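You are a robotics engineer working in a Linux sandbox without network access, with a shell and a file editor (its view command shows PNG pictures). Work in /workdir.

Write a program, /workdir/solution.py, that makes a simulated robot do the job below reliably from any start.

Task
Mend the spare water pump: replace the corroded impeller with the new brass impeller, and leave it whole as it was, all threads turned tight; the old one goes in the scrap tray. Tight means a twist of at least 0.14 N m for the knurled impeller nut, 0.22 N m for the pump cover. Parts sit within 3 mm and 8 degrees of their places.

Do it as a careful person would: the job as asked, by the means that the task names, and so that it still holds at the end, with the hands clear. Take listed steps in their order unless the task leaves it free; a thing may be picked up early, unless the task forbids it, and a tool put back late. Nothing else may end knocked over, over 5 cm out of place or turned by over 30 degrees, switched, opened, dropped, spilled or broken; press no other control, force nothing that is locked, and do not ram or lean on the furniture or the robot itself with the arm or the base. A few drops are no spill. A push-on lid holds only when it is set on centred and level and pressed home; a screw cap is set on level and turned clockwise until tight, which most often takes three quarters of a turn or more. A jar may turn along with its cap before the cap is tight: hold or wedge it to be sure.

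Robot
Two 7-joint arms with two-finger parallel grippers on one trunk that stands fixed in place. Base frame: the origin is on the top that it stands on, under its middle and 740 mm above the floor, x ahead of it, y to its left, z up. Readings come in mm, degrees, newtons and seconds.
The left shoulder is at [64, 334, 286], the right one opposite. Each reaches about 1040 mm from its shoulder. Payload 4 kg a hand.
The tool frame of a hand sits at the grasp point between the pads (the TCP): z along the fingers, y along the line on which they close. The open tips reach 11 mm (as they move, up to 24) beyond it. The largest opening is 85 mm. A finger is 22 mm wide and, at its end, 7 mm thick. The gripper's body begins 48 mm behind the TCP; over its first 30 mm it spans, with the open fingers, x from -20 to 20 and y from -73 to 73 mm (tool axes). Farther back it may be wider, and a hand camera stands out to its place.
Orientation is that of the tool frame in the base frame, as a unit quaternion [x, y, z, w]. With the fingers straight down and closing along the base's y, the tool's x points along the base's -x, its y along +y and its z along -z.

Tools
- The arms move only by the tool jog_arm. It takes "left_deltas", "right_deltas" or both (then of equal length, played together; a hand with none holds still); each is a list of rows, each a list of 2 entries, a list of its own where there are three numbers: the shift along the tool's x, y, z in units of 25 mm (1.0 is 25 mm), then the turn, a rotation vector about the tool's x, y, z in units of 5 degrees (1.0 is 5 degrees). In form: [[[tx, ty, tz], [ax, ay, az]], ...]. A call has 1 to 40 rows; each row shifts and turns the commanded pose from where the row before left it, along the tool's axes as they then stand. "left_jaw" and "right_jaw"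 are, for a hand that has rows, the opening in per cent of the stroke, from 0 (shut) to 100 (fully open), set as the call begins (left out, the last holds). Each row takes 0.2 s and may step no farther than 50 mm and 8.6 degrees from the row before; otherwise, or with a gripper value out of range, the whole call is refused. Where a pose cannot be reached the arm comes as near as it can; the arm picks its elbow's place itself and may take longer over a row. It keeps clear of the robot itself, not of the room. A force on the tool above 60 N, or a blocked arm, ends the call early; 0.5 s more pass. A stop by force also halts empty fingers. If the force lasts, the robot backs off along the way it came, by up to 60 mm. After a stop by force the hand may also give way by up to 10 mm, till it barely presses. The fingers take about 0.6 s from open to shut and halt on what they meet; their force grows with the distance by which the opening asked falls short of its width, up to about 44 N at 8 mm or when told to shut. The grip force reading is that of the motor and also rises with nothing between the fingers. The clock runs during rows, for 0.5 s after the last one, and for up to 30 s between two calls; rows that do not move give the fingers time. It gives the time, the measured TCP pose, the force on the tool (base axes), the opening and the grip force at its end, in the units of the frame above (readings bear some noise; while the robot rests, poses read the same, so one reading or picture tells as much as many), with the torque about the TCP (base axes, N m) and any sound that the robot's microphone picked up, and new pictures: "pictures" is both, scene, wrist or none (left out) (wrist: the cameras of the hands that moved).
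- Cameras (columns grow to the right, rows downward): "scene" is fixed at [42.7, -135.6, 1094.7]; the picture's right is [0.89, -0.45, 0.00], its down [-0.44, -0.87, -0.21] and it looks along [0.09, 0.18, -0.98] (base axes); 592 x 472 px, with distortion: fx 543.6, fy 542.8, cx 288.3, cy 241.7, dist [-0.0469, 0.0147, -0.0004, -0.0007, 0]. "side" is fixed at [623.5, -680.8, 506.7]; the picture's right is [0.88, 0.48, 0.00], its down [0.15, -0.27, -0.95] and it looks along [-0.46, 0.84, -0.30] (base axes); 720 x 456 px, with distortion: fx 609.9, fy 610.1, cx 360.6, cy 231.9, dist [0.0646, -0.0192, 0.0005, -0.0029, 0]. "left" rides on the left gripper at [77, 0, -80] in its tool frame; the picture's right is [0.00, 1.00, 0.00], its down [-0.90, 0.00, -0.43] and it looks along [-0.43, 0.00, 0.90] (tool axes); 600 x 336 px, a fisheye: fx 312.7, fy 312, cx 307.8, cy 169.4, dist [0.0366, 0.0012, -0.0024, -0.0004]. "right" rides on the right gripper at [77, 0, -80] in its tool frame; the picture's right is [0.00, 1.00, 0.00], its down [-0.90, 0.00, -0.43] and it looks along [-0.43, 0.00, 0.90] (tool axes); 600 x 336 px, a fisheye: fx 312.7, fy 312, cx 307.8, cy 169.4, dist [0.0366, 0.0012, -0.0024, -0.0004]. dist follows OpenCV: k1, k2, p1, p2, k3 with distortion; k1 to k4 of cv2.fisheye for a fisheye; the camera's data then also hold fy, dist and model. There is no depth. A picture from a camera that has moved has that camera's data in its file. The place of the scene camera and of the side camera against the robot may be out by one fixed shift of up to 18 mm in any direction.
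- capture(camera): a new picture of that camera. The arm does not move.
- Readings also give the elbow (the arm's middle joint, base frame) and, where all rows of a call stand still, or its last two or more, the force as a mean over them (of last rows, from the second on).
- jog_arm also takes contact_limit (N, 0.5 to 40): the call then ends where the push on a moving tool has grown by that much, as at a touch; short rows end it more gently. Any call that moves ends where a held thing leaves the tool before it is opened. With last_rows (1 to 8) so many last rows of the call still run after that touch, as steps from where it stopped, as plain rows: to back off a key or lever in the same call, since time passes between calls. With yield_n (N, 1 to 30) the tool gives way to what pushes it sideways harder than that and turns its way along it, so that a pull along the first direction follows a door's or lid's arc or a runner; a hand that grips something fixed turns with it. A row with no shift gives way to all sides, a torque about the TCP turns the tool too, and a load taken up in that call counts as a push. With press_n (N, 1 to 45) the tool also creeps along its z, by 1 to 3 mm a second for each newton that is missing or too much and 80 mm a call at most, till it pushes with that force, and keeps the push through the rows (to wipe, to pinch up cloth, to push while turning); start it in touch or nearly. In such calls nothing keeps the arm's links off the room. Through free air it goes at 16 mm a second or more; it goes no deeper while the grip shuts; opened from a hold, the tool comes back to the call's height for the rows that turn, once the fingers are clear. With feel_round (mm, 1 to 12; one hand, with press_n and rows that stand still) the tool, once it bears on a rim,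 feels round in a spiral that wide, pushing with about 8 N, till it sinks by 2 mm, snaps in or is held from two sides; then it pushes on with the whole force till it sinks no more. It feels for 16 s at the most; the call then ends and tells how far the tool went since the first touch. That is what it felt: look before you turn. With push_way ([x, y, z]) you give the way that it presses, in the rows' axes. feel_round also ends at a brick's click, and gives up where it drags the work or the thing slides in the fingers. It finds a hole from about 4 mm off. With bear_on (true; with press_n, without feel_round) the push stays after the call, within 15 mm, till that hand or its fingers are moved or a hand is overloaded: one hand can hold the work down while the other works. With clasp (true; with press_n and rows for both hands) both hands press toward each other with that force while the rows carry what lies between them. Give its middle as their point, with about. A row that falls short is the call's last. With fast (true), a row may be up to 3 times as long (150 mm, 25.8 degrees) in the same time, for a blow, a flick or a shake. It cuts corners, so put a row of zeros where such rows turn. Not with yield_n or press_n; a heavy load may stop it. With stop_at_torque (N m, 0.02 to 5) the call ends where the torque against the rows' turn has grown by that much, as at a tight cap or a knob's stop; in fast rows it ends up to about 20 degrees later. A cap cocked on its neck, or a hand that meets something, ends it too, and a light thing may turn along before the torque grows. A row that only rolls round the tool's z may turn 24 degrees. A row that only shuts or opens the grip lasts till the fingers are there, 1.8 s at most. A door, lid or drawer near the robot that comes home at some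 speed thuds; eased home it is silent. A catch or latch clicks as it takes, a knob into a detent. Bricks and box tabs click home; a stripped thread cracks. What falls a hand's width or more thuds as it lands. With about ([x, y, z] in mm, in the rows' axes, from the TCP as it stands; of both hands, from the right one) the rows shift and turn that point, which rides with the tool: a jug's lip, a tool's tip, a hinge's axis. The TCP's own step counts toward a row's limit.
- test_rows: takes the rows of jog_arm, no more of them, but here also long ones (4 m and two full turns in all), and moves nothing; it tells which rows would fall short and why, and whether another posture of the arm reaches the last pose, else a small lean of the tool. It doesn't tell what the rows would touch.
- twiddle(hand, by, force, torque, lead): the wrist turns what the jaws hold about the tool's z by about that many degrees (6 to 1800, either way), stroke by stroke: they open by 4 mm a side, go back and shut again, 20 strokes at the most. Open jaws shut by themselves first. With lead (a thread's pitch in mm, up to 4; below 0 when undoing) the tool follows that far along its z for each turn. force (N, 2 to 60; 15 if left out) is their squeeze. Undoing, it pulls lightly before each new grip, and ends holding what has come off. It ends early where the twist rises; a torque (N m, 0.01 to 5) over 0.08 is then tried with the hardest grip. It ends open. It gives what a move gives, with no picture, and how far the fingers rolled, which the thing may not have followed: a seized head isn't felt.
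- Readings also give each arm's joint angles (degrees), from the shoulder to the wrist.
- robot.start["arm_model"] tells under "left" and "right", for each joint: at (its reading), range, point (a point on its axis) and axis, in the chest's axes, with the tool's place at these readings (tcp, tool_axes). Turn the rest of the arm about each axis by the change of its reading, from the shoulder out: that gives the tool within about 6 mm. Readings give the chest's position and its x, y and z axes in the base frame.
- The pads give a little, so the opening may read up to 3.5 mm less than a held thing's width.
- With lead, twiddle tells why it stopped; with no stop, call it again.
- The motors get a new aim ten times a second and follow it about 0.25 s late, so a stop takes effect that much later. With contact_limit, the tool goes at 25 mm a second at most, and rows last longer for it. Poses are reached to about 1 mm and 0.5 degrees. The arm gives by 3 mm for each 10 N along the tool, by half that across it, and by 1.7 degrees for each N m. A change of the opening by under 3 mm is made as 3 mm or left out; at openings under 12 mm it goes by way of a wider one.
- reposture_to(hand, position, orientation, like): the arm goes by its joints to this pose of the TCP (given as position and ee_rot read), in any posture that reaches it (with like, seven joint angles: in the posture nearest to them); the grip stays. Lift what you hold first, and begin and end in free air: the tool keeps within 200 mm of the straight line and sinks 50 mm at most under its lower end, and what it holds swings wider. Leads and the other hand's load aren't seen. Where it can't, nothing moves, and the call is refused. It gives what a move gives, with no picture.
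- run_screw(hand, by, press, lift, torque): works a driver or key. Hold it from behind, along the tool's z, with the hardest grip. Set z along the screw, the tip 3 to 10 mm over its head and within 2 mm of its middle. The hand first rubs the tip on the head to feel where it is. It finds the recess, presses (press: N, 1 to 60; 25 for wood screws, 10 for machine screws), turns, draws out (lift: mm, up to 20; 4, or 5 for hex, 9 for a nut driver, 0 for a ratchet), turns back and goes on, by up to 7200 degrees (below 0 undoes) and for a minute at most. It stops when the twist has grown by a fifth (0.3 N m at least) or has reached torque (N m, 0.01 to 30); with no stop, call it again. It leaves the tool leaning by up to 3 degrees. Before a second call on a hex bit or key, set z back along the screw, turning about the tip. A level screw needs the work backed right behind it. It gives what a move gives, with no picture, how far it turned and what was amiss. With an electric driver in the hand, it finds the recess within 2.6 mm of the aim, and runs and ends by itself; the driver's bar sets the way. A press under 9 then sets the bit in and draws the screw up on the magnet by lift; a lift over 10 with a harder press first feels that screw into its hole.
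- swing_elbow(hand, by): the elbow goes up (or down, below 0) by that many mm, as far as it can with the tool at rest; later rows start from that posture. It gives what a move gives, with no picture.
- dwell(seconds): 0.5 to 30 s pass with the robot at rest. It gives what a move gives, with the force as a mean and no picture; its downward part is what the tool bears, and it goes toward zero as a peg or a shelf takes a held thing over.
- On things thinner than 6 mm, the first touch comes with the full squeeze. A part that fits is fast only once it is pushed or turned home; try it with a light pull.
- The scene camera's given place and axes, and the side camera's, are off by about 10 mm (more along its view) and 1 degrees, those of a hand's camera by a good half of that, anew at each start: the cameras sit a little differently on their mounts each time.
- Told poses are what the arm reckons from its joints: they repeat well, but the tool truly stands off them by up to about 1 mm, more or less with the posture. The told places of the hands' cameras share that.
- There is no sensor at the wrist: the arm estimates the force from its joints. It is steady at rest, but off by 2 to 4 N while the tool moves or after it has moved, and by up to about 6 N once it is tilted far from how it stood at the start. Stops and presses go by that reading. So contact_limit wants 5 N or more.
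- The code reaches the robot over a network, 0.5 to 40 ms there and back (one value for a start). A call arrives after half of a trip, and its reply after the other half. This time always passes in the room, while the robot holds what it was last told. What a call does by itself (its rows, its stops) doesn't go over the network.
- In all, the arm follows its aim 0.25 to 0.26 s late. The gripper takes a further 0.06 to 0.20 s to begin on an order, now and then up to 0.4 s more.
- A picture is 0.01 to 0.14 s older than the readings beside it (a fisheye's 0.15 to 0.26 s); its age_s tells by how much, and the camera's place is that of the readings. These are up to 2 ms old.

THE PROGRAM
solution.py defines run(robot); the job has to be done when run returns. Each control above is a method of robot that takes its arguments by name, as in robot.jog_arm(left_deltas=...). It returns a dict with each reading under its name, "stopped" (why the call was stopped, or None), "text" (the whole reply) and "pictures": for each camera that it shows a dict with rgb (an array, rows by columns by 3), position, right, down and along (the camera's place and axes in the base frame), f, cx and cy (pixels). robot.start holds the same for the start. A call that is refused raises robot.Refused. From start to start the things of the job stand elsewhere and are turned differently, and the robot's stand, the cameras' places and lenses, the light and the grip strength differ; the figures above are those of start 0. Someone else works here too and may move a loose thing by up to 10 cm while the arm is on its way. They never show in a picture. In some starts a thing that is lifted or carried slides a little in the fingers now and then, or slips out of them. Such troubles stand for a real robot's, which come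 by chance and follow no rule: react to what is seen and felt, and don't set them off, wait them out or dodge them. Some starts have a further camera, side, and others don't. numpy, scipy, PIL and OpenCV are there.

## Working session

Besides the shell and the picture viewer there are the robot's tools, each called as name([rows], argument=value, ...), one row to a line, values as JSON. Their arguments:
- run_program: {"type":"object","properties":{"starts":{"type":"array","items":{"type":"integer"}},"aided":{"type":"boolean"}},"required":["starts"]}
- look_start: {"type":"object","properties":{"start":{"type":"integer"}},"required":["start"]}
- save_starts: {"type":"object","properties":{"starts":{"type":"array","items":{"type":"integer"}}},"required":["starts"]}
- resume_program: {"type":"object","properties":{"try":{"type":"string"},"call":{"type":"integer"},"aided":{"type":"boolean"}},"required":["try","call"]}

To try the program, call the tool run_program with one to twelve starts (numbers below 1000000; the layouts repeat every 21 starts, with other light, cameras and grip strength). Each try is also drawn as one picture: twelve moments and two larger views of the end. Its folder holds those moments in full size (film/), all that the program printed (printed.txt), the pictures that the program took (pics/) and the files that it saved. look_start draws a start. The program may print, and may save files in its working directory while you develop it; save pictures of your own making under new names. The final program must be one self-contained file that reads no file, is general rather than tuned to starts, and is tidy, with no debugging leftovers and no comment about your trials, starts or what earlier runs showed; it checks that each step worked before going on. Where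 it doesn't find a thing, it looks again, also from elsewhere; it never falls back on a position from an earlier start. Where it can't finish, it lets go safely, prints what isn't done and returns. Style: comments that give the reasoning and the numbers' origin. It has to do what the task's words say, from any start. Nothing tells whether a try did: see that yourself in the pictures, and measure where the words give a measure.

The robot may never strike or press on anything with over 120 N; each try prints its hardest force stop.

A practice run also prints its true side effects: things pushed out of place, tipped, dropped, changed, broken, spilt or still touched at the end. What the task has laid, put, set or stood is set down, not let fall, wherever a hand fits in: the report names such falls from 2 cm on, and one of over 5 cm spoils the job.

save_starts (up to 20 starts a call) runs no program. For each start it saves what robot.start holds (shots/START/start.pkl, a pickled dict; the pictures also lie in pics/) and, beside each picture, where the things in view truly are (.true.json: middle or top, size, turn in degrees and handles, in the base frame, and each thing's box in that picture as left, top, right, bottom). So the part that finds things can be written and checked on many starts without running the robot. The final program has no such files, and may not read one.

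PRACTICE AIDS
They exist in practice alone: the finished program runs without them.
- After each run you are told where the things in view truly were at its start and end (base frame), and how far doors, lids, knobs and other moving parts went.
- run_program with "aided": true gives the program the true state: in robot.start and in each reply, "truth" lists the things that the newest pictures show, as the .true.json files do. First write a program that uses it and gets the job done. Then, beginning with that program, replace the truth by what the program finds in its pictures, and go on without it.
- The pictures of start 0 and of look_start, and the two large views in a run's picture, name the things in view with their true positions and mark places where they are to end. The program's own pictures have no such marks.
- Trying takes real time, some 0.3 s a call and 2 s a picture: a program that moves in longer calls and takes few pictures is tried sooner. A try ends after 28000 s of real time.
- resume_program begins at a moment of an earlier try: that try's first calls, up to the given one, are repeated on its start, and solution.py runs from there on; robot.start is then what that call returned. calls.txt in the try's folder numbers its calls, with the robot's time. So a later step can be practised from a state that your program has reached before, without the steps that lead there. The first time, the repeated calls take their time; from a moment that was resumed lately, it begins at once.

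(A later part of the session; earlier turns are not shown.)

resume_program(try="046_start1003", call=1923, aided=true)

```text
start 1003: the program ran to its end; ended at 1249 s after 781 calls; force stops 0; side effects: none; picture: runs/050_start1003/film.png
truly, at the start (base frame, mm): new brass impeller middle [174.0, -321.0, 12.0], turned -37.0 degrees; pump cover middle [20.0, -200.0, 169.0], turned 0.0 degrees; scrap tray top [210.0, -180.0, 4.0], turned -90.0 degrees; leaflet middle [309.0, 13.0, 133.0], turned -7.0 degrees; yoke middle [386.0, -195.0, 19.0], turned 0.0 degrees; small enamel cup middle [490.0, -230.0, 17.0], turned 0.0 degrees; feed auger middle [465.0, -324.0, 24.0], turned 0.0 degrees; grinding ring middle [608.0, -327.0, 37.0], turned 0.0 degrees; scrap tray middle [210.0, -180.0, 11.0], turned 0.0 degrees
truly, at the end (base frame, mm): new brass impeller middle [20.0, -200.0, 140.0], turned 1.0 degrees; diffuser ring middle [19.0, -201.0, 155.0], turned 1.0 degrees; knurled impeller nut middle [20.0, -200.0, 159.0], turned 97.0 degrees; pump cover middle [-159.0, -260.0, 29.0], turned 7.0 degrees; corroded impeller middle [211.0, -181.0, 16.0], turned 1.0 degrees; scrap tray top [210.0, -180.0, 4.0], turned -90.0 degrees; scrap tray middle [210.0, -180.0, 11.0], turned 0.0 degrees; leaflet middle [309.0, 13.0, 133.0], turned -7.0 degrees; yoke middle [386.0, -195.0, 19.0], turned 0.0 degrees
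[[-160.0, -240.0], [-150.0, -180.0], [-150.0, -140.0], [-140.0, -270.0], [-170.0, -110.0], [-120.0, -160.0], [-120.0, -300.0], [-100.0, -330.0], [-130.0, -110.0], [-160.0, 120.0], [300.0, -300.0], [180.0, -320.0]]
[-160. -240.]
  rim-160 lay34  ...............#######o...
  rim-160 lay17  oouuu..........######oo...
  rim160 lay-34  .......######.............
  rim160 lay-17  .....u.oooo##oooooo.......
  hub take 38    ................########..
  hub take-38    ....########..............
[-150. -140.]
  rim-160 lay34  .............#######......
  rim-160 lay17  ...........oo######o......
  rim160 lay-34  .....######...............
  rim160 lay-17  oooooooo####..............
  hub take 38    ..............########....
  hub take-38    ..########................
[-170. -110.]
  rim-160 lay34  ..............#####.......
  rim-160 lay17  ..........uoooo###o.......
  rim160 lay-34  .....#####................
  rim160 lay-17  uuuuuuuooo................
  hub take 38    ...............######.....
  hub take-38    ...######.................
[-120. -300.]
  rim-160 lay34  ................#######o..
  rim-160 lay17  oo..............#######o..
  rim160 lay-34  .........######...........
  rim160 lay-17  ...........#####uuu.......
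  hub take 38    ##...............#########
  hub take-38    .....#########............
[-130. -110.]
  rim-160 lay34  ............#######.......
  rim-160 lay17  .......uuuoo#######.......
  rim160 lay-34  ....#######...............
  rim160 lay-17  ooooooo####...............
  hub take 38    .............#########....
  hub take-38    .#########...............#
[ 300. -300.]
  rim-160 lay34  .....#...............uuooo
  rim-160 lay17  .....................uuooo
  rim160 lay-34  ...........uuuuoo.........
  rim160 lay-17  ..........................
  hub take 38    ...##.................uuoo
  hub take-38    .........oooooo...........
```

```bash
cd /workdir && ls && wc -l src/*.py && diff -r src src_046 && cat src/head.py src/arm.py
```

```text
__pycache__
build.sh
cal.py
cal2.py
col.py
data.py
dev.py
drops.py
ed.py
ev.py
lg.py
mont.py
ov.py
pics
runs
shots
show.py
slips.py
solution.py
src
src2
src_030
src_032
src_038
src_039
src_040
src_042
src_043
src_046
start0
t1.py
t10.py
t11.py
t12.py
t13.out
t13.py
t14.py
t15.out
t15.py
t16.py
t17.py
t18.py
t19.py
t2.py
t20.py
t21.py
t22.py
t23.py
t24.py
t25.py
t26.py
t27.out
t27.py
t28.out
t28.py
t29.py
t3.py
t30.py
t31.py
t32.py
t33.py
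t34.py
t35.py
t35a.py
t36.py
t37.py
t38.py
t39.py
t4.py
t40.py
t41.py
t42.py
t43.py
t44.py
t45.py
t46.py
t5.py
t6.py
t7.py
t8.py
t9.py
v
x_042.py
x_drop.py
x_fault.py
x_find.py
x_gym.py
x_head.py
x_map.py
x_post.py
x_r1.py
x_r2.py
x_r3.py
x_resume.py
  307 src/arm.py
   65 src/arm0.py
  192 src/head.py
   99 src/hook.py
  777 src/job.py
   30 src/look.py
   18 src/reach.py
  334 src/see.py
 1822 total
"""Mends the spare water pump: the corroded impeller comes out and the brass one goes in.

The pump comes apart from the top: screw cover, diffuser ring, knurled nut, impeller. The left arm
does all the work and lays the parts on bare table; the right arm is folded out of its way. Parts
are found by their outlines in the left hand's camera, which is first calibrated on the cover.
A part that slips or is moved is looked for, taken as it lies, and stood upright again.

Lengths are in mm and angles in degrees, in the base frame, whose z = 0 is the table top. A pose of
the hand is (place of the TCP, yaw, lean): yaw is the bearing of its camera side, counted on past
a full turn, and lean tips its body toward that side. A fit tells how well the edges in a picture
follow an outline: it is 1 if they do all along it, and about 0 by chance.

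The sizes of the pump, its parts and the tray were measured with the jaws, by touch and in pictures.
"""
from contextlib import suppress
from dataclasses import dataclass, field
from itertools import groupby, islice, product
from operator import itemgetter
from typing import Callable

import cv2
import numpy as np
from scipy import ndimage
from scipy.optimize import least_squares
from scipy.spatial.transform import Rotation

PUMP_RADIUS = 53
HEAD = 120          # what is higher than this lies in or on the pump's head, whose floor is at 128 and rim at 152
BOARD_TOP = 14      # the pump stands on a square board
BOARD_CORNER = 102  # from its middle
TRAY_SIZE = 118, 98
TRAY_CORNER = 77    # from its middle
TRAY_INSIDE = 55    # a part whose middle is nearer than this to the tray's lies in it
TRAY_RIM, TRAY_FLOOR = 22, 4

HIGH = 240          # TCP height at which the fingers clear the closed pump (198) by 18
LOW = 125           # the same over the table: the cover (58) and a part hanging under the TCP (49)
SURVEY = 330        # from here the camera takes in some 400 to each side, at about 1.3 mm a pixel
LEAN = 38           # any more, and the camera would touch the table
TOPPLE = 71         # let go at up to this tilt, a part falls on its foot: its weight lies a third of the way up
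TRIES = 12          # for each step; standing a part up again takes up to four

STILL = [[0, 0, 0], [0, 0, 0]]
LEVEL, UP = np.eye(3)[:2], np.eye(3)[2]
FIRST = itemgetter(0)


class Trouble(Exception):
    """The step cannot be done."""


class Slip(Trouble):
    """The part is not in the fingers."""


class Blocked(Trouble):
    """The arm did not get where it was sent."""


def wrap(angle, period=360.0):
    return (angle + period / 2) % period - period / 2


def bearing(angle):
    return np.array([np.cos(np.radians(angle)), np.sin(np.radians(angle))])


def heading(way):
    return np.degrees(np.arctan2(way[1], way[0]))


def apart(a, b):
    """Distance in the plane of the table."""
    return np.linalg.norm(np.asarray(a)[..., :2] - np.asarray(b)[..., :2], axis=-1)


# ------------------------------------------------------------------------------------------------------- the parts

@dataclass(eq=False)
class Part:
    """A part of the pump: how it is made, and how it is believed to lie. Heights are over its foot."""
    name: str
    body: tuple               # a disc and a hub on it: radius and height of the one, radius and top of the other
    edges: list               # round edges seen from above, as (radius, height); the first lies in the top face
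    under: list               # the same from below
    colour: Callable          # tests the logs of its red, green and blue (white is 5.6)
    grip: float               # height of the TCP when it is held by its hub
    width: float              # across the flats of the hub
    rim: tuple                # the other place to hold it: height, distance from its axis, width
    seat: float               # height of its foot over the table when it is home in the pump
    coloured: float = 0.9     # the share of its outline that passes the colour test
    turns: float = 0.0        # of its thread, from the start to tight
    pitch: float = 0.0
    tight: float = 0.0        # N m, from the task
    square: float = 0.0       # side of the square hole, if it has one
    vanes: bool = False       # they thicken its disc, so that it can stand on edge

    in_pump: bool = True
    loose: bool = False       # off its thread
    laid: bool = False        # it has been set down, and not taken up since
    place: np.ndarray = None  # of its middle, outside the pump
    ground: float = 0.0       # height of what it lies on there
    axis: np.ndarray = field(default_factory=UP.copy)  # from its foot to its top
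    yaw: float = 0.0          # a yaw of the hand at which the pads meet flats; on its side, that of its axis
    seat_yaw: float = 0.0     # the same, as it has to sit in the pump

    @property
    def radius(self):
        return self.body[0]

    @property
    def top(self):
        return self.body[3]

    @property
    def tilts(self):
        """How its axis can be tilted on flat ground: on its foot, on the edges of disc and hub, on its head."""
        disc, rim, hub, top = self.body
        return [0, 90 + np.degrees(np.arctan2(disc - hub, top - rim)), 180] + [90] * self.vanes

    @property
    def tilted(self):
        return abs(self.axis[2]) < 0.99

    @property
    def propped(self):
        """It leans on something, or lies in the pump's head."""
        return self.ground > HEAD or np.abs(bearing(self.tilts)[0] - self.axis[2]).min() > 0.01

    @property
    def standoff(self):
        """From so far back along the fingers, they are clear of it however it lies, and it is in full view."""
        return self.radius + 25

    def height(self, axis):
        """How high its middle is over the ground when its axis points that way."""
        disc, rim, hub, top = self.body
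        return max(radius * np.hypot(*axis[:2]) + (top / 2 - height) * axis[2]
                   for radius, height in ((disc, 0), (disc, rim), (hub, top)))

    def postures(self, propped=False):
        """The ways its axis can point, some 15 degrees apart."""
        tilts = range(0, 181, 15) if propped else self.tilts
        return [np.r_[side * bearing(angle), up] for up, side in map(bearing, tilts)
                for angle in np.linspace(0, 360, 1 + round(23 * side), endpoint=False)]


# A difference of two logs is a ratio of colours, so these tests hold in bright and dim light alike.
# Their bounds leave room for a camera's colour cast.
def is_blue(r, g, b):
    return b > r + 0.05  # however pale under glare


def is_grey(r, g, b):
    return (abs(r - b) < 0.35) & (abs(g - r + 0.05) < 0.17)


def is_black(r, g, b):
    return is_grey(r, g, b) & (g < 4.7)


def is_steel(r, g, b):
    return is_grey(r, g, b) & (g > 3.6)


def is_verdigris(r, g, b):
    return (g > r + 0.05) & (g > b) & (g < 5.3)


def is_brass(r, g, b):
    return (r > g - 0.08) & (g > b + 0.4) | (g > 5.3)  # yellower than wood, or white with glare


def pump_parts():
    """Each grip leaves the fingertips 2 or 3 over whatever lies under the gripped step."""
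    impeller = dict(body=(26, 6, 12, 24), edges=[(5.7, 24), (26, 2)], under=[(26, 0), (5.7, 0)],
                    grip=35.5, width=22.3, rim=(3, 0, 52), seat=128, square=11, vanes=True)
    return (
        Part("pump cover", body=(47.5, 20, 20, 58), edges=[(8.5, 58), (20, 57), (47.5, 20)],
             under=[(47.5, 0), (22, 17)], colour=is_blue, grip=49, width=54.7, rim=(4, 45.5, 4), seat=140,
             turns=2, pitch=2.2, tight=0.22),
        Part("diffuser ring", body=(35, 6, 21, 30), edges=[(15, 30), (21, 30), (35, 2)],
             under=[(35, 0), (15, 0)], colour=is_black, grip=36, width=41.9, rim=(3, 0, 70), seat=140),
        Part("impeller nut", body=(11, 0, 11, 14), edges=[(11, 14), (3, 14)],
             under=[(11, 0), (3, 0)], colour=is_steel, grip=26.5, width=20.5, rim=(7, 0, 20.5), seat=152,
             coloured=0.6, turns=6.5, pitch=1.0, tight=0.14),
        Part("corroded impeller", colour=is_verdigris, coloured=0.8, **impeller),  # the rest is rust
        Part("brass impeller", colour=is_brass, in_pump=False, **impeller))


# ---------------------------------------------------------------------------------------------------------- seeing

def tool_axes(yaw, lean=0.0):
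    c, s = bearing(yaw)
    down = np.array([[c, s, 0], [s, -c, 0], [0, 0, -1]])
    return down @ Rotation.from_rotvec([0, -np.radians(lean), 0]).as_matrix()


def tool_pose(model, chest, joints):
    """Place and axes of a tool at these joint angles."""
    turn, shift = np.eye(3), np.zeros(3)
    for at, point, axis, joint in zip(model["at"], model["point"], model["axis"], joints):
        one = Rotation.from_rotvec(np.radians(joint - at) * np.array(axis) / np.linalg.norm(axis)).as_matrix()
        shift = shift + turn @ (point - one @ point)
        turn = turn @ one
    return chest + turn @ model["tcp"] + shift, turn @ np.transpose(model["tool_axes"])


def backed(pose, distance):
    """The pose that lies so far back along the fingers."""
    place, yaw, lean = pose
    return place - distance * tool_axes(yaw, lean)[:, 2], yaw, lean


def tips(width):
    """How far the fingertips reach beyond the TCP at this opening: they swing on arcs, from 11 to 24."""
    return 24 - 13 * (width / 85) ** 3


def pads(width):
    """The same for where the pads bear."""
    return tips(width) - 7


def corner(angle):
    """How far a corner of the fingers, which are 22 wide, dips below that point when they slant so."""
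    return np.abs(bearing(angle)) @ [7, 11]


def clearance(balls, things):
    """The least gap between balls (x, y, z, radius) and upright cylinders (place, radius, bottom, top)."""
    z, size = balls[:, 2], balls[:, 3]
    return min((np.hypot(np.maximum(apart(balls, xy) - radius, 0), z - np.clip(z, bottom, top)) - size).min()
               for xy, radius, bottom, top in things)


@dataclass(eq=False)
class Hold:
    """How a part sits in the hand: its middle and axis in the tool's frame, and its width between the pads."""
    part: Part
    middle: np.ndarray
    axis: np.ndarray
    width: float
    room: float = 7  # between it and each pad of the open hand

    @classmethod
    def on(cls, part, axis=UP, yaw=0, lean=0):
        """The hold that a hand at this yaw and lean has on a part whose axis points that way, if any."""
        axes = tool_axes(yaw, lean)
        hold, (height, aside, width) = cls(part, None, axis @ axes, None), part.rim
        if hold.askew:  # the jaws span all of it, and it turns between them as it will
            height, width = part.top / 2, 2 * part.radius
        elif axis[2] > 0.9 or abs(hold.slant) < (97 if aside else 45):  # beyond 97 the disc is in the way of the hub
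            height, aside, width = part.grip - tips(part.width) + corner(hold.slant), 0, part.width
        if width > 75 or aside and abs(hold.slant) < 140:  # the cover is too wide to span: a finger must go into it
            return None
        pinch = (height - part.top / 2) * axis
        pinch[2] = max(pinch[2], 2.5 + corner(lean) - part.height(axis))  # the fingers stay 2.5 over the ground
        hold.middle, hold.width = [0, aside, pads(width)] - pinch @ axes, width
        return hold

    @property
    def askew(self):
        return abs(self.axis[1]) > 0.3

    @property
    def straight(self):
        return self.axis[2] < -0.99

    @property
    def jaw(self):
        return min(self.width + 2 * self.room, 85)

    @property
    def slant(self):
        """How far the part is tilted toward the camera's side when the hand is upright."""
        return 0 if self.askew else round(np.degrees(np.arctan2(self.axis[0], -self.axis[2])))

    @property
    def leans(self):
        """Those at which to let go, the better first. Taken with a lean to one side and laid with a lean to
        the other, a part is turned by 76. If that does not right it, it is set at rest on its side, or it
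        would tumble on onto its head."""
        tilt = 0 if abs(self.slant) - LEAN <= TOPPLE else np.copysign(self.part.tilts[1], self.slant)
        lean = round(np.clip(tilt - self.slant, -LEAN, LEAN))
        return [lean, 0] if lean else [0]

    @property
    def carry(self):
        """The TCP height for crossing the open pump: the highest that can be under a part is the
        diffuser, at 170, and 16 are left for a part that has slid in the fingers."""
        return self.pose((0, 0), 186, 0, 0)[0][2]

    def pose(self, xy, ground, yaw, lean):
        """The hand's pose when the part touches that ground, with its middle over xy."""
        axes = tool_axes(yaw, lean)
        return np.r_[xy, ground + self.part.height(axes @ self.axis)] - axes @ self.middle, yaw, lean

    def tipping(self, yaw, lean):
        """How far beside its place the part is let go, if it will then tip onto its foot about its lowest edge."""
        part, axis = self.part, tool_axes(yaw, lean) @ self.axis
        return axis[:2] * (part.top / 2 + part.radius * np.hypot(*axis[:2]) / (1 + axis[2])) if axis[2] > 0.5 else 0

    def balls(self, pose):
        """The open hand as balls round its told sizes: fingers and body; and last wrist, camera and part."""
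        fingers = [(0, side * (self.jaw / 2 + out), z, radius) for side in (-1, 1)
                   for out, z, radius in ((3, 14, 11), (9, -10, 14), (18, -35, 17), (25, -62, 21))]
        body = [(0, 0, -62, 21), (0, 0, -105, 42), (0, 0, -150, 45)]
        balls = np.array(fingers + body + [(0, 0, -200, 60), (77, 0, -85, 30), (*self.middle, self.part.radius)])
        return np.column_stack([pose[0] + balls[:, :3] @ tool_axes(*pose[1:]).T, balls[:, 3]])

    def sweep(self, way, loaded):
        """The same all along straight legs through these poses."""
        poses = [tuple(a + (b - a) * share for a, b in zip(*leg))
                 for leg in zip(way, way[1:]) for share in np.linspace(0, 1, 7)]
        return np.concatenate([self.balls(pose)[:None if loaded else -1] for pose in poses])


class Arm:
    """The left arm. Rows add to the commanded pose, not the measured one, so that is kept here as `aim`."""

    def __init__(self, robot):
        self.robot, self.read = robot, robot.start
        self.load = None  # a Hold
        self.aim = self.aim_axes = self.yaw = None
        self.lean = 0.0
        self.take_measured()

    @property
    def place(self):
        return np.array(self.read["left_position"], float)

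    @property
    def axes(self):
        return Rotation.from_quat(self.read["left_ee_rot"]).as_matrix()

    @property
    def joints(self):
        return self.read["left_joint angles"]

    @property
    def width(self):
        return self.read["left_width"]

    @property
    def pose(self):
        return self.aim.copy(), self.yaw, self.lean

    def finger(self, side):
        """The corners of the last 45 of a finger, which thickens from 7 to 20 on the way."""
        inner, tip = self.width / 2, tips(self.width)
        outline = (inner, tip), (inner + 7, tip), (inner, tip - 45), (inner + 20, tip - 45)
        return self.place + np.array([(x, side * y, z) for x in (-11, 11) for y, z in outline]) @ self.axes.T

    def straight_yaw(self, xy):
        """The yaw over xy at which the wrist is in the middle of its range."""
        return heading(np.asarray(xy[:2]) - self.robot.start["arm_model"]["left"]["point"][0][:2])

    def take_measured(self):
        """In free air, and after most stops, the arm is commanded to where it is."""
        self.aim, self.aim_axes = self.place, self.axes
        rough = self.straight_yaw(self.aim) - self.joints[6]  # tells which full turn it is in
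        self.yaw = rough + wrap(heading([-self.aim_axes[1, 1], self.aim_axes[0, 1]]) - rough)

    def settle(self):
        """Lets the arm come to rest in free air. Friction leaves it within 0.6 of the commanded place;
        what is beyond that has crept into the reckoning here, and is taken out."""
        self.send([STILL])
        off = self.place - self.aim
        self.aim = self.aim + off - np.clip(off, -0.6, 0.6)

    def rows(self, way, step=48, turn=8):
        """Rows for straight legs through these poses. A row may be 50 and 8.6 degrees long, a mere roll 24."""
        place, axes, yaw, lean, rows = self.aim, self.aim_axes, self.yaw, self.lean, []
        for goal, to_yaw, to_lean in way:
            shift = np.asarray(goal, float) - place
            askew = Rotation.from_matrix(tool_axes(yaw, lean).T @ axes).as_rotvec()  # left over from a stop
            angle = np.hypot(to_yaw - yaw, to_lean - lean) + np.degrees(np.linalg.norm(askew))
            roll = np.allclose([*shift, *askew, lean, to_lean], 0)
            count = int(np.ceil(max(np.linalg.norm(shift) / step, angle / max(turn, 23 * roll)) - 1e-6))
            for share in np.arange(1, count + 1) / count:
                then = tool_axes(yaw + (to_yaw - yaw) * share, lean + (to_lean - lean) * share)
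                then = then @ Rotation.from_rotvec(askew * (1 - share)).as_matrix()
                rows.append([np.round(axes.T @ shift / count / 25, 6).tolist(),
                             np.round(np.degrees(Rotation.from_matrix(axes.T @ then).as_rotvec()) / 5, 6).tolist()])
                axes = then
            place, yaw, lean = place + shift, to_yaw, to_lean
        return rows or [STILL]

    def reaches(self, *way):
        rows = self.rows(way, step=1000, turn=20)
        if len(rows) > 40:  # short turns keep to the real path, but only 40 rows can be tested
            rows = self.rows(way, step=1000, turn=60)
        try:
            return "every row is in reach" in self.robot.test_rows(left_deltas=rows)["text"]
        except self.robot.Refused:  # longer than can be tested
            return False

    def send(self, rows, **options):
        """Runs rows, and tells why they were stopped, if they were. Raises Slip if the load is gone."""
        for first in range(0, len(rows), 40):
            self.read = self.robot.jog_arm(left_deltas=rows[first:first + 40], **options)
            stop = self.read["stopped"] or ""
            if self.load and ("left the tool" in stop or not self.holds(self.load)):
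                raise Slip(f"the {self.load.part.name} slipped from the fingers")
            if stop:
                return stop
        return ""

    def run(self, way, step, **options):
        rows = self.rows(way, step)
        place, self.yaw, self.lean = way[-1]
        self.aim, self.aim_axes = np.array(place, float), tool_axes(self.yaw, self.lean)
        return self.send(rows, **options)

    def is_off(self):
        """By more than a push of 20 N or a tight thread would deflect it."""
        turned = np.degrees(Rotation.from_matrix(self.axes.T @ self.aim_axes).magnitude())
        return np.linalg.norm(self.place - self.aim) > 6 or turned > 5

    def check(self, stop):
        """A pose out of reach is not told as a stop, so the measured pose is compared too, once the
        arm has had time to catch up."""
        if not stop and self.is_off():
            stop = self.send([STILL] * 5)
        if stop or self.is_off():
            self.take_measured()
            raise Blocked(f"the arm did not get where it was sent ({stop or 'out of reach'})")

    def travel(self, way, **options):
        """A load goes at half speed, 120 mm/s, so that it is not flung if it slips."""
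        self.check(self.run(way, 24 if self.load else 48, **options))

    def move(self, place, yaw=None, lean=None):
        self.travel([(place, self.yaw if yaw is None else yaw, self.lean if lean is None else lean)])

    def roll(self, yaw):
        self.move(self.aim, yaw)

    def slide(self, shift, step=4, force=7):
        """Moves gently by that much. True if something holds it back. The force reading wanders by
        some 4 N, so a touch counts only if a second push gets no farther."""
        goal, along = (self.aim + shift, self.yaw, self.lean), shift / (np.linalg.norm(shift) + 1e-9)
        while True:
            before = self.place
            stop = self.run([goal], step, contact_limit=force)
            short = along @ (self.aim - self.place)
            if "row's line" in stop:  # a touch, which leaves the commanded pose on the way
                self.aim -= short * along
                if along @ (self.place - before) < 1.5:
                    return True
            elif short > 3.5 and not stop and "out of reach" not in self.read["text"]:  # touched too late for a stop
                self.move(self.aim - short * along)
                return True
            else:
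                self.check(stop)
                return False

    def slide_to(self, z, **options):
        return self.slide((z - self.aim[2]) * UP, **options)

    def press(self, rows, **options):
        """Rows with a steady push. They leave the commanded pose some mm off, until `come_free`."""
        self.send(rows, **options)
        self.take_measured()

    def come_free(self, z):
        """Rises out of touch, where the commanded pose can be read off the measured one again."""
        self.send(self.rows([(np.r_[self.aim[:2], z], self.yaw, self.lean)], 15) + [STILL] * 2)
        self.take_measured()

    def holds(self, hold):
        """The pads give by some 2, and a part is up to a tenth wider at its corners than at its flats.
        One that is askew may turn to any width. Empty fingers that are shut read 3."""
        play = hold.width - 3 if hold.askew else max(3.5, hold.width / 10)
        return self.read["left_finger_force"] > 8 and abs(self.width - hold.width) < play

    def grip(self, hold):
        self.send([STILL], left_jaw=0)
        if not self.holds(hold):
            raise Slip(f"the fingers missed the {hold.part.name}")
        self.load = hold

    def open(self, width):
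        self.load = None
        self.send([STILL], left_jaw=min(width / 0.85, 100))

    def reposture(self, hand, joints, pose=None):
        """Goes to these joint angles, or to a (place, axes) in the posture nearest to them."""
        model, chest = self.robot.start["arm_model"][hand], np.array(self.read["chest position"])
        place, axes = pose or tool_pose(model, chest, joints)
        self.read = self.robot.reposture_to(hand=hand, position=place.tolist(), like=list(joints),
                                            orientation=Rotation.from_matrix(axes).as_quat().tolist())
        if self.read["stopped"]:
            raise Trouble(f"the {hand} arm was stopped ({self.read['stopped']})")


# --------------------------------------------------------------------------------------------------------- the job
```

```bash
cd /workdir && sed -n 1,420p src/job.py
```

```text
class Job:
    """Every trip starts and ends with the hand upright over the pump."""

    def __init__(self, robot):
        self.robot, self.arm = robot, Arm(robot)
        self.parts = self.cover, self.diffuser, self.nut, self.old, self.new = pump_parts()
        self.scene = View(robot.start["pictures"]["scene"])
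        self.mount, self.shift = np.zeros(6), np.zeros(2)  # the hand camera's errors; see View
        self.right_base = np.array(robot.start["arm_model"]["right"]["point"][0][:2])
        self.axis = self.tray = None  # where the pump's axis and the tray's middle are
        self.table = None
        self.yaws = None              # the ends of the hand's stroke over the pump
        self.home = None              # readings from high over the pump, in the middle of that stroke
        self.before = []              # views from all round the pump, before anything was moved
        self.grips = []               # (closing direction, TCP) while the fingers were on the pump
        self.way = []                 # the poses that led away from the pump
        self.twist = 0                # by how much the hand's yaw is past that of the part it holds
        self.misses = []              # poses at which the part of this step was looked for or gripped in vain
        self.shut = []                # poses that the arm set out for and did not get to

    # ----- getting about

    def fold_right_arm(self):
        """Shoulder to wrist joint angles that stand the right arm over its own base, inside the table's
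        outline and clear of the left arm's reach. The upper arm is stood up first, so that the swing
        stays over the base; the left hand moves in before the right forearm takes its place."""
        swing, *_, roll = self.arm.read["right_joint angles"]
        self.arm.reposture("right", [swing, 0, swing - 8, 88, 0, 92, roll])
        self.arm.reposture("right", [-20, 0, -20, 88, 0, 92, roll])
        self.arm.move([250, -50, 400], -90)
        self.arm.reposture("right", [-73, 20, -108, 80, 0, 45, roll])

    def over_pump(self, z, yaw=None):
        self.arm.move([*self.axis, z], yaw, 0)

    def pump_yaw(self, yaw, period):
        """Of the yaws that repeat this one, that nearest to the middle of the hand's stroke over the pump."""
        middle = np.mean(self.yaws)
        return middle + wrap(yaw - middle, period)

    def yaws_at(self, xy, yaw):
        """The yaws within the wrist's range over xy that are some multiple of 45 from this one."""
        return yaw + 45 * (round((self.arm.straight_yaw(xy) - yaw) / 45) + np.arange(-4, 5))

    def straighten(self):
        """The arm picks its own posture, and may come back to the pump with its wrist flipped or its elbow
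        sunk, so that it cannot turn a full stroke. Flipping it back swings the hand wide, so it is done high up."""
        if not self.home:  # the pump has not been found yet
            return
        arm, pose, joints = self.arm, self.arm.pose, self.home["left_joint angles"]

        def flipped():
            return arm.joints[5] * joints[5] < 0

        if flipped():
            for yaw in np.linspace(*self.yaws, 5):
                if flipped() and arm.reaches((np.r_[self.axis, SURVEY], yaw, 0)):
                    self.over_pump(SURVEY, yaw)
                    with suppress(self.robot.Refused):  # from some yaws it finds no way
                        arm.reposture("left", joints, (arm.place, arm.axes))
                        arm.take_measured()
            arm.move(*pose)
        if arm.read["left_elbow"][2] < self.home["left_elbow"][2] - 40:
            arm.read = self.robot.swing_elbow(hand="left", by=200)

    def follow(self, way):
        self.way = (self.way or [self.arm.pose]) + way
        self.arm.travel(way)

    def set_out(self, route):
        """Changes over to a route, where the two part. The turn over the pump that a route begins with
        is not undone on the way back."""
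        shared = sum(one is other for one, other in zip(self.way, route))
        self.leave(max(shared - 1, 0))
        self.way = route
        wary = dict(contact_limit=12) if self.misses and not self.arm.load else {}  # see `margin`
        self.arm.travel(route[shared:] if shared else [(route[0][0], self.arm.yaw, 0), *route], **wary)

    def leave(self, until=0):
        """Goes back the way it came, from the leg of it that the hand is on."""
        if self.way:
            places = np.array([place for place, _, _ in self.way])
            off = np.linalg.norm(places - self.arm.place, axis=1)
            detours = off[:-1] + off[1:] - np.linalg.norm(np.diff(places, axis=0), axis=1)
            leg = max(np.argmax(detours < detours.min() + 1), until)
            self.arm.travel(self.way[until:leg + 1][::-1])
            self.way = []
            if not until:
                self.straighten()

    def get_back(self):
        """Returns to the pump. The arm may have come by a posture in which the way back is shut;
        then the hand steps aside and goes up from there."""
        try:
            self.leave()
        except Blocked:
            if not self.way:
                raise
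            self.arm.travel(self.way_out())
            self.way = []
            self.straighten()

    def way_out(self):
        arm, hub = self.arm, self.way[0]
        things, hold = self.things(), arm.load or Hold.on(self.diffuser)  # if empty, fingers half open
        clear = np.r_[arm.aim[:2], max(arm.aim[2], LOW)]
        for turn, step, angle in product((0, 45, -45, 90, -90), (0, 50, 100), range(0, 360, 45)):
            aside, yaw = clear + np.r_[step * bearing(angle), 0], arm.yaw + turn
            way = [(clear, arm.yaw, 0), (aside, yaw, 0), (np.r_[aside[:2], max(hub[0][2], HIGH)], yaw, 0), hub]
            if clearance(hold.balls(way[1]), things) > 0 and arm.reaches(*way):
                return way
        raise Trouble("the arm finds no way back to the pump")

    # ----- planning

    def things(self, but=None):
        """What stands on the table, as upright cylinders (place, radius, bottom, top)."""
        things = [(self.axis, PUMP_RADIUS, 0, 150),
                  (self.axis, 76, 58, 150),   # the ring that its terminal box and outlet stand in
                  (self.axis, 48, 150, 198),  # its cover
                  (self.tray, 60, 0, TRAY_RIM)]
        things += [(part.place, part.radius, 0, part.ground + (2 * part.radius if part.tilted else part.top))
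                   for part in self.parts if not part.in_pump and part is not but]
        return [thing for thing in things if thing[0] is not None]

    def obstacles(self, part, xy):
        """The same, without a part at xy and what it lies in or on."""
        in_tray, in_head = apart(xy, self.tray) < TRAY_INSIDE, apart(xy, self.axis) < 50
        return [thing for thing in self.things(but=part)
                if not (in_tray and thing[0] is self.tray or in_head and thing[0] is self.axis)]

    def missed(self, xy, reach=30):
        return sum(apart(place, xy) < reach for place, _, _ in self.misses)

    def margin(self, xy):
        """The balls and cylinders are drawn wide. After a miss they may overlap, and the hand feels its way."""
        return -10 if self.missed(xy) and not self.arm.load else 2

    def approaches(self, choices, xy, ground, chosen):
        """For those (hold, yaw, lean) that leave the hand room at xy, the best first: the hold, the yaw for
        leaving the pump, a pose clear of the table's things, the standoff, and the poses to be reached beyond it.
        Costs are in mm of room given up."""
        arm, part, found = self.arm, choices[0][0].part, []
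        things, known = self.obstacles(part, xy), self.table.known(self.things())
        for hold, yaw, lean in choices:
            rest = hold.pose(xy + hold.tipping(yaw, lean) * (hold is arm.load), ground, yaw, lean)
            near = backed(rest, part.standoff)
            low = backed(rest, np.clip((LOW - rest[0][2]) / np.cos(np.radians(lean)), part.standoff + 10, 140))
            # A part that is still tipped after this is next taken with a lean toward its top.
            tipped = abs(hold.slant + lean) > TOPPLE
            again = hold.pose(xy, ground, yaw, np.copysign(LEAN, hold.slant) * tipped if chosen else lean)
            gap = clearance(hold.sweep([low, rest, again], arm.load), things)
            wrists, cameras = np.stack([hold.balls(rest), hold.balls(again)], axis=1)[-3:-1]
            # A part that slips from a height fares badly, so the crossing is kept short: as much of
            # the turn as can be is made over the pump's middle, where it would only drop back.
            start = np.clip(yaw, *self.yaws)
            cost = abs(yaw - start) / 3 + abs(start - arm.yaw) / 15 - min(gap, 20)
            cost -= 15 * (known(wrists) + known(cameras))
            cost += 40 * sum(apart(at, rest[0]) < 30 and abs(wrap(yaw - was, 180)) < 20 for at, was, _ in self.misses)
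            shut = any(apart(at, near[0]) < 50 and abs(yaw - was) < 30 for at, was, _ in self.shut)
            if gap > self.margin(xy) and not shut and (known(cameras) or not chosen):
                found.append((cost, (hold, start, low, near, [backed(rest, -5), again])))
        return [approach for _, approach in sorted(found, key=FIRST)]

    def bend(self, goal):
        """The hand gets by the right arm's base at 130 in some postures only. If the straight way from the
        pump to that goal passes so near, this gives a place farther out to go by."""
        way, base = goal[:2] - self.axis, self.right_base - self.axis
        share = base @ way / (way @ way + 1e-9)
        off = share * way - base
        gap = np.linalg.norm(off)
        return [np.r_[self.right_base + 155 * off / gap, goal[2]]] if 0 < share < 1 and gap < 135 else []

    def route(self, choices, xy, ground, chosen=False):
        """A way from over the pump to the standoff from a part that rests at xy, for the best of these
        (hold, yaw, lean), and that hold. None if there is none. Where the place was `chosen`, not given,
        the camera too has to be over known ground, and the hand has to get at the part again."""
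        arm, approaches = self.arm, self.approaches(choices, xy, ground, chosen)
        things, known = self.obstacles(choices[0][0].part, xy), self.table.known(self.things())

        def free(hold, way):
            return clearance(hold.sweep(way, arm.load), things) > self.margin(xy)

        for hold, _, low, near, beyond in approaches if self.way else []:  # on the table already: stay low
            way = [self.way[-2], low]
            if free(hold, way) and known(np.linspace(way[0][0], low[0], 7)[1:]):
                if arm.reaches(*way, *beyond, *way[::-1]):
                    return self.way[:-1] + [low, near], hold
        # The right forearm overhangs a part of the table. The hand gets under it from a place beside it.
        sides = [xy + radius * bearing(angle) for radius in (120, 180) for angle in range(0, 360, 30) if not chosen]
        for side in [None, *sorted(filter(known, sides), key=lambda side: apart(side, self.axis) + apart(side, xy))]:
            for hold, start, low, near, beyond in approaches:
                hub, top = np.r_[self.axis, hold.carry], max(hold.carry, low[0][2])
                places = [np.r_[low[0][:2], top]] if side is None else [np.r_[side, top], np.r_[side, low[0][2]]]
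                way = [(place, start, 0) for place in (hub, *self.bend(places[0]))]
                way += [*[(place, *low[1:]) for place in places], low]
                back = self.way[::-1] or [(hub, arm.yaw, 0)]
                if free(hold, way[1:]) and arm.reaches(*back, *way, *beyond, *way[::-1]):
                    return way + [near], hold
        return None

    def route_to(self, part):
        """A route for taking a part as it lies, from as nearly over its top as the hand gets. As a last
        resort the hand lies almost flat, camera up, to reach in between the pump and the robot."""
        def awkwardness(choice):
            hold, _, lean = choice
            return abs(lean) > LEAN, hold.askew, abs(lean if hold.askew else hold.slant)

        choices = [(Hold.on(part, part.axis, yaw, lean), yaw, lean)
                   for yaw in self.yaws_at(part.place, part.yaw) for lean in (0, 20, -20, LEAN, -LEAN, -62)]
        choices = sorted(filter(FIRST, choices), key=awkwardness)
        routes = (self.route(list(alike), part.place, part.ground) for _, alike in groupby(choices, awkwardness))
        return next(filter(None, routes), None)

    def route_round(self, part):
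        """A route for taking a part from straight above, by whatever of it the fingers get round. For the
        nut in the pump's head they close along the wall, and keep 4 nearer to the shaft so as to pass it."""
        outward, cramped = heading(part.place - self.axis), part is self.nut and part.ground > HEAD
        width = min(2 * part.radius, 71)  # the widest that leaves the open fingers their room
        hold = Hold(part, np.array([0, 0, pads(width)]), np.array([0, 1, 0]), width, room=2.5 if cramped else 7)
        yaws = [yaw for yaw in self.yaws_at(part.place, outward) if not cramped or abs(wrap(yaw - outward, 180)) < 1]
        xy, ground = part.place - 4 * cramped * bearing(outward), part.ground + part.height(part.axis) - part.radius
        return self.route([(hold, yaw, 0) for yaw in yaws], xy, ground)

    def route_to_disc(self, part):
        """A route for pinching the disc of a part that stands on edge in the pump's head, where the wall keeps
        the fingers from its hub. The tips go 12 down the disc, which is 8 thick, and stay just over hub and shaft."""
        disc, rim, _, top = part.body
        level, upward = np.r_[bearing(heading(part.axis)), 0], UP - part.axis[2] * part.axis
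        pinch = np.r_[part.place, part.ground + part.height(part.axis)] + (rim - top) / 2 * part.axis
        pinch += (disc - 5) * upward / np.linalg.norm(upward)
        offset = (top - rim) / 2 * level - (disc - 5) * UP  # to its middle, once the pads have stood it straight
        choices = [(Hold(part, [0, 0, pads(8)] + offset @ tool_axes(yaw), level @ tool_axes(yaw), 8, room=6), yaw, 0)
                   for yaw in self.yaws_at(part.place, heading(level)) if abs(wrap(yaw - heading(level), 180)) > 89]
        return self.route(choices, (pinch + offset)[:2], (pinch + offset)[2] - disc)

    # ----- finding the pump

    def look(self):
        self.arm.settle()  # a picture is up to 0.26 s old, and the arm settles 0.25 s late
        view = View(self.robot.capture(camera="left")["pictures"]["left"], self.mount, self.shift)
        for side in (-1, 1):  # their grey edges could pass for the nut's
            view.hide(self.arm.finger(side))
        if self.table:
            self.table.add(view)
        return view

    def survey(self, stops, z):
        """Views from over these (place, yaw). The hand keeps within 300 of the trunk, where the room is
        free at this height, and turns so that it gets there."""
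        arm = self.arm
        for xy, yaw in stops:
            place = np.r_[xy * min(1, 300 / apart(xy, (0, 0))), z]
            ways = ([(np.r_[arm.aim[:2], z], arm.yaw, 0), (place, yaw + turn, 0)] for turn in (0, 45, -45, 90, -90))
            way = next((way for way in ways if arm.reaches(*way)), None)
            if way:
                with suppress(Blocked):
                    self.follow(way)
                    yield self.look()
                self.get_back()

    def find_pump(self):
        """Looks where the scene camera has the cover, and then from a ring round the trunk. Each place is
        looked at from three sides, for glare can wash the cover out from one, and the camera's errors cancel."""
        cover, found = self.cover, []
        places = [xy for _, xy in sightings(self.scene, cover, (0, 0), cover.seat, 330)[:2]]
        places += [220 * bearing(angle) for angle in (-20, -60, 20, -100, -140)]
        stops = [(xy, self.arm.straight_yaw(xy) + turn) for xy in places for turn in (0, 120, -120)]
        for view in self.survey(stops, 400):
            for sighting in sightings(view, cover, self.arm.aim[:2], cover.seat, 200)[:2]:
                found.append(sighting)
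                fits, alike = zip(*[(fit, xy) for fit, xy in found if apart(xy, sighting[1]) < 30])
                # Other things fit by up to 0.45, so two views of one of those are not enough.
                if len(fits) > 1 and sum(fits) > 0.9 and self.sight_pump(np.mean(alike, axis=0)):
                    return
        raise Trouble("the pump is nowhere to be seen")

    def yaw_range(self, xy):
        """The yaws at which the hand can work on a pump at xy. A stretch of them should allow a quarter
        turn with some to spare; of such, that is taken which has the camera facing most nearly ahead."""
        def works(yaw):
            return self.arm.reaches(*[(np.r_[xy, z], yaw, 0) for z in (self.arm.aim[2], 155)])  # below any grip

        straight = 15 * round(self.arm.straight_yaw(xy) / 15)
        stretches = [list(yaws) for good, yaws in groupby(range(straight - 195, straight + 196, 15), works) if good]
        # At most 240 of each is used: farther round, the elbow has to swing out to help the wrist.
        stretches = [sorted(one, key=lambda yaw: abs(yaw - straight))[:17] for one in stretches if np.ptp(one) >= 45]
        return min(((min(one), max(one)) for one in stretches),
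                   key=lambda ends: (-min(np.ptp(ends), 105), abs(np.mean(ends))), default=None)

    def sight_pump(self, xy):
        """Calibrates on what looks like the cover. A picture of one, as on the leaflet, fails here,
        because it does not keep its place between the views."""
        arm, start, pictures = self.arm, self.arm.pose, []
        yaws = self.yaw_range(xy) if apart(xy, (0, 0)) < 330 else None
        if yaws is None:
            return False
        for z, share in zip((400, SURVEY, 250, 250, 250, 250, SURVEY, SURVEY), (0.5, 0, 0, 0.33, 0.67, 1, 1, 0.5)):
            pose = np.r_[xy, z], yaws[0] + share * np.ptp(yaws), 0
            if arm.reaches(pose):
                arm.move(*pose)
                pictures.append(self.look().picture)
        axis, mount, agreeing = calibrate(pictures, self.cover, xy)
        if agreeing < 5:  # four would only just fix the eight unknowns
            arm.move(*start)
            return False
        self.axis, self.mount, self.way = axis, mount, []
        yaws = self.yaw_range(axis) or yaws
        half = np.ptp(yaws) // 45 * 45 / 2  # a stroke is a multiple of 45 long, so that each new grip meets flats
        self.yaws = np.mean(yaws) - half, np.mean(yaws) + half
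        self.table = Table(axis, [(0, 0), self.right_base])
        for picture in pictures:
            self.table.add(View(picture, mount))
        self.over_pump(SURVEY, np.mean(self.yaws))
        self.home = arm.read
        self.over_pump(HIGH)
        return True

    def feel_axis(self):
        """Shut on a part of the pump, the hand is drawn onto its axis along the line of closing."""
        self.grips.append((self.arm.axes[:2, 1], self.arm.place[:2]))

    def refine_axis(self):
        """Grips at several yaws give the axis to a few tenths. The camera is out by as much elsewhere."""
        ways, places = np.array(self.grips).transpose(1, 0, 2)
        change = np.linalg.lstsq(ways, np.sum(ways * (places - self.axis), axis=1), rcond=0.2)[0]
        self.axis, self.shift = self.axis + change, self.shift + change

    def find_shaft(self):
        """Reads how the shaft's square is turned, where it shows bright in the old impeller's hub. The
        camera is brought nearly over it, so that the stud on it hides nothing."""
        old, readings = self.old, []
        for turn in (0, 30, -30, 45, -45):
            yaw = np.mean(self.yaws) + turn
            pose = np.r_[self.axis - 60 * bearing(yaw), 205], yaw, 0
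            if len(readings) < 3 and self.arm.reaches(pose):
                self.follow([pose])
                readings.append(square_yaw(self.look(), self.axis, old.seat + old.top, old.square))
                self.leave()
        total = sum(clarity * np.exp(4j * np.radians(yaw)) for yaw, clarity in readings)
        if abs(total) < 0.3:  # less than one clear reading
            raise Trouble("the square of the shaft cannot be made out")
        old.yaw = self.new.seat_yaw = np.degrees(np.angle(total)) / 4 + 22.5  # see `note`

    # ----- finding the loose things

    def tour(self, guesses):
        """Views from over these places, from halfway to them, and then from all round the pump."""
        stops = [(xy + share * (self.axis - xy), np.mean(self.yaws) + turn)
                 for xy in guesses for share, turn in ((0, 30), (0.5, -30))]
        ring = [(self.axis + 150 * bearing(60 * count), self.yaws[count % 2]) for count in range(6)]
        ring.sort(key=lambda stop: apart(stop[0], guesses[0]) if guesses else 0)
        return self.survey(stops + ring, SURVEY)

    def map_table(self):
        self.before = list(self.tour([]))

    def search(self, name, find, guess=None):
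        """Looks from one place after another until `find` sees the thing clearly, or takes the best of
        all. Gives its place and the view of it."""
        best = (0.5, None, None)
        for view in self.tour([xy for _, xy in find(self.scene)[:1]] if guess is None else [guess]):
            best = max([best] + [(fit, xy, view) for fit, xy in find(view)], key=FIRST)
            if best[0] > 0.68:  # other things on the table fit by up to 0.64
                break
        self.leave()
        if best[1] is None:
            raise Trouble(f"the {name} is nowhere to be seen")
        return best[1:]

    def find_tray(self):
        def find(view):  # the pump's board has a like outline
            return [(fit, xy) for fit, xy in match_tray(view, self.axis, 350) if apart(xy, self.axis) > 110]

        self.tray, _ = self.search("scrap tray", find, self.tray)

    def find_impeller(self):
        def find(view):  # the pump's brass fittings are within 70 of its axis
            return [(fit, xy) for fit, xy in sightings(view, self.new, self.axis, 0, 400) if apart(xy, self.axis) > 70]

        xy, view = self.search(self.new.name, find)
        self.note(self.new, view, xy, UP, 0)
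        self.table.bare |= self.table.under([(xy, self.new.radius)], 10)

    def note(self, part, view, xy, axis, ground):
        """Takes down how a part lies. Unless it is propped up, one view tells its place and turn more finely."""
        if part is self.nut and axis @ part.axis < 0:  # it looks the same from both ends
            axis = -axis
        part.place, part.axis, part.ground = xy, axis, ground
        if part.tilted:
            if not part.propped:
                axes = [Rotation.from_rotvec(np.radians(turn) * UP).apply(axis) for turn in range(-9, 10, 3)]
                _, part.place, part.axis, _ = posture([view], part, xy, 5, ground, axes)
            part.yaw = heading(part.axis)
        elif not part.propped and (axis[2] > 0 or part is self.nut):
            part.place = next((place for _, place in match(view, part.edges, xy, ground, 5)), xy)
            if part.square:  # the hub is an octagon with its corners on the square's axes
                part.yaw = square_yaw(view, part.place, ground + part.top, part.square)[0] + 22.5

    def spot(self, part):
        """Looks at a part from its standoff. False if it is not there, or the other impeller is."""
        view = self.look()
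        fit, xy, axis, ground = posture([view], part, part.place, 35, part.ground, part.postures(), trust=0.06)
        twins = [other for other in self.parts if other.body == part.body and other is not part]
        seen = fit > 0.35 and not any(view.shows(twin, xy, ground + twin.top / 2) for twin in twins)
        if seen:
            self.note(part, view, xy, axis, ground)
        return seen

    def grounds(self, xy):
        """The heights that a part at xy may lie on, the likeliest first."""
        if apart(xy, self.tray) < TRAY_INSIDE:
            return [TRAY_FLOOR]
        return [BOARD_TOP / 2, 0, BOARD_TOP] if apart(xy, self.axis) < BOARD_CORNER else [0]

    def may_lean(self, part, xy):
        """Whether a part at xy can touch the tray or the pump's board."""
        return min(apart(xy, self.tray) - TRAY_CORNER, apart(xy, self.axis) - BOARD_CORNER) < part.radius

    def lead(self, views, part, xy, reach, ground, propped=False):
```

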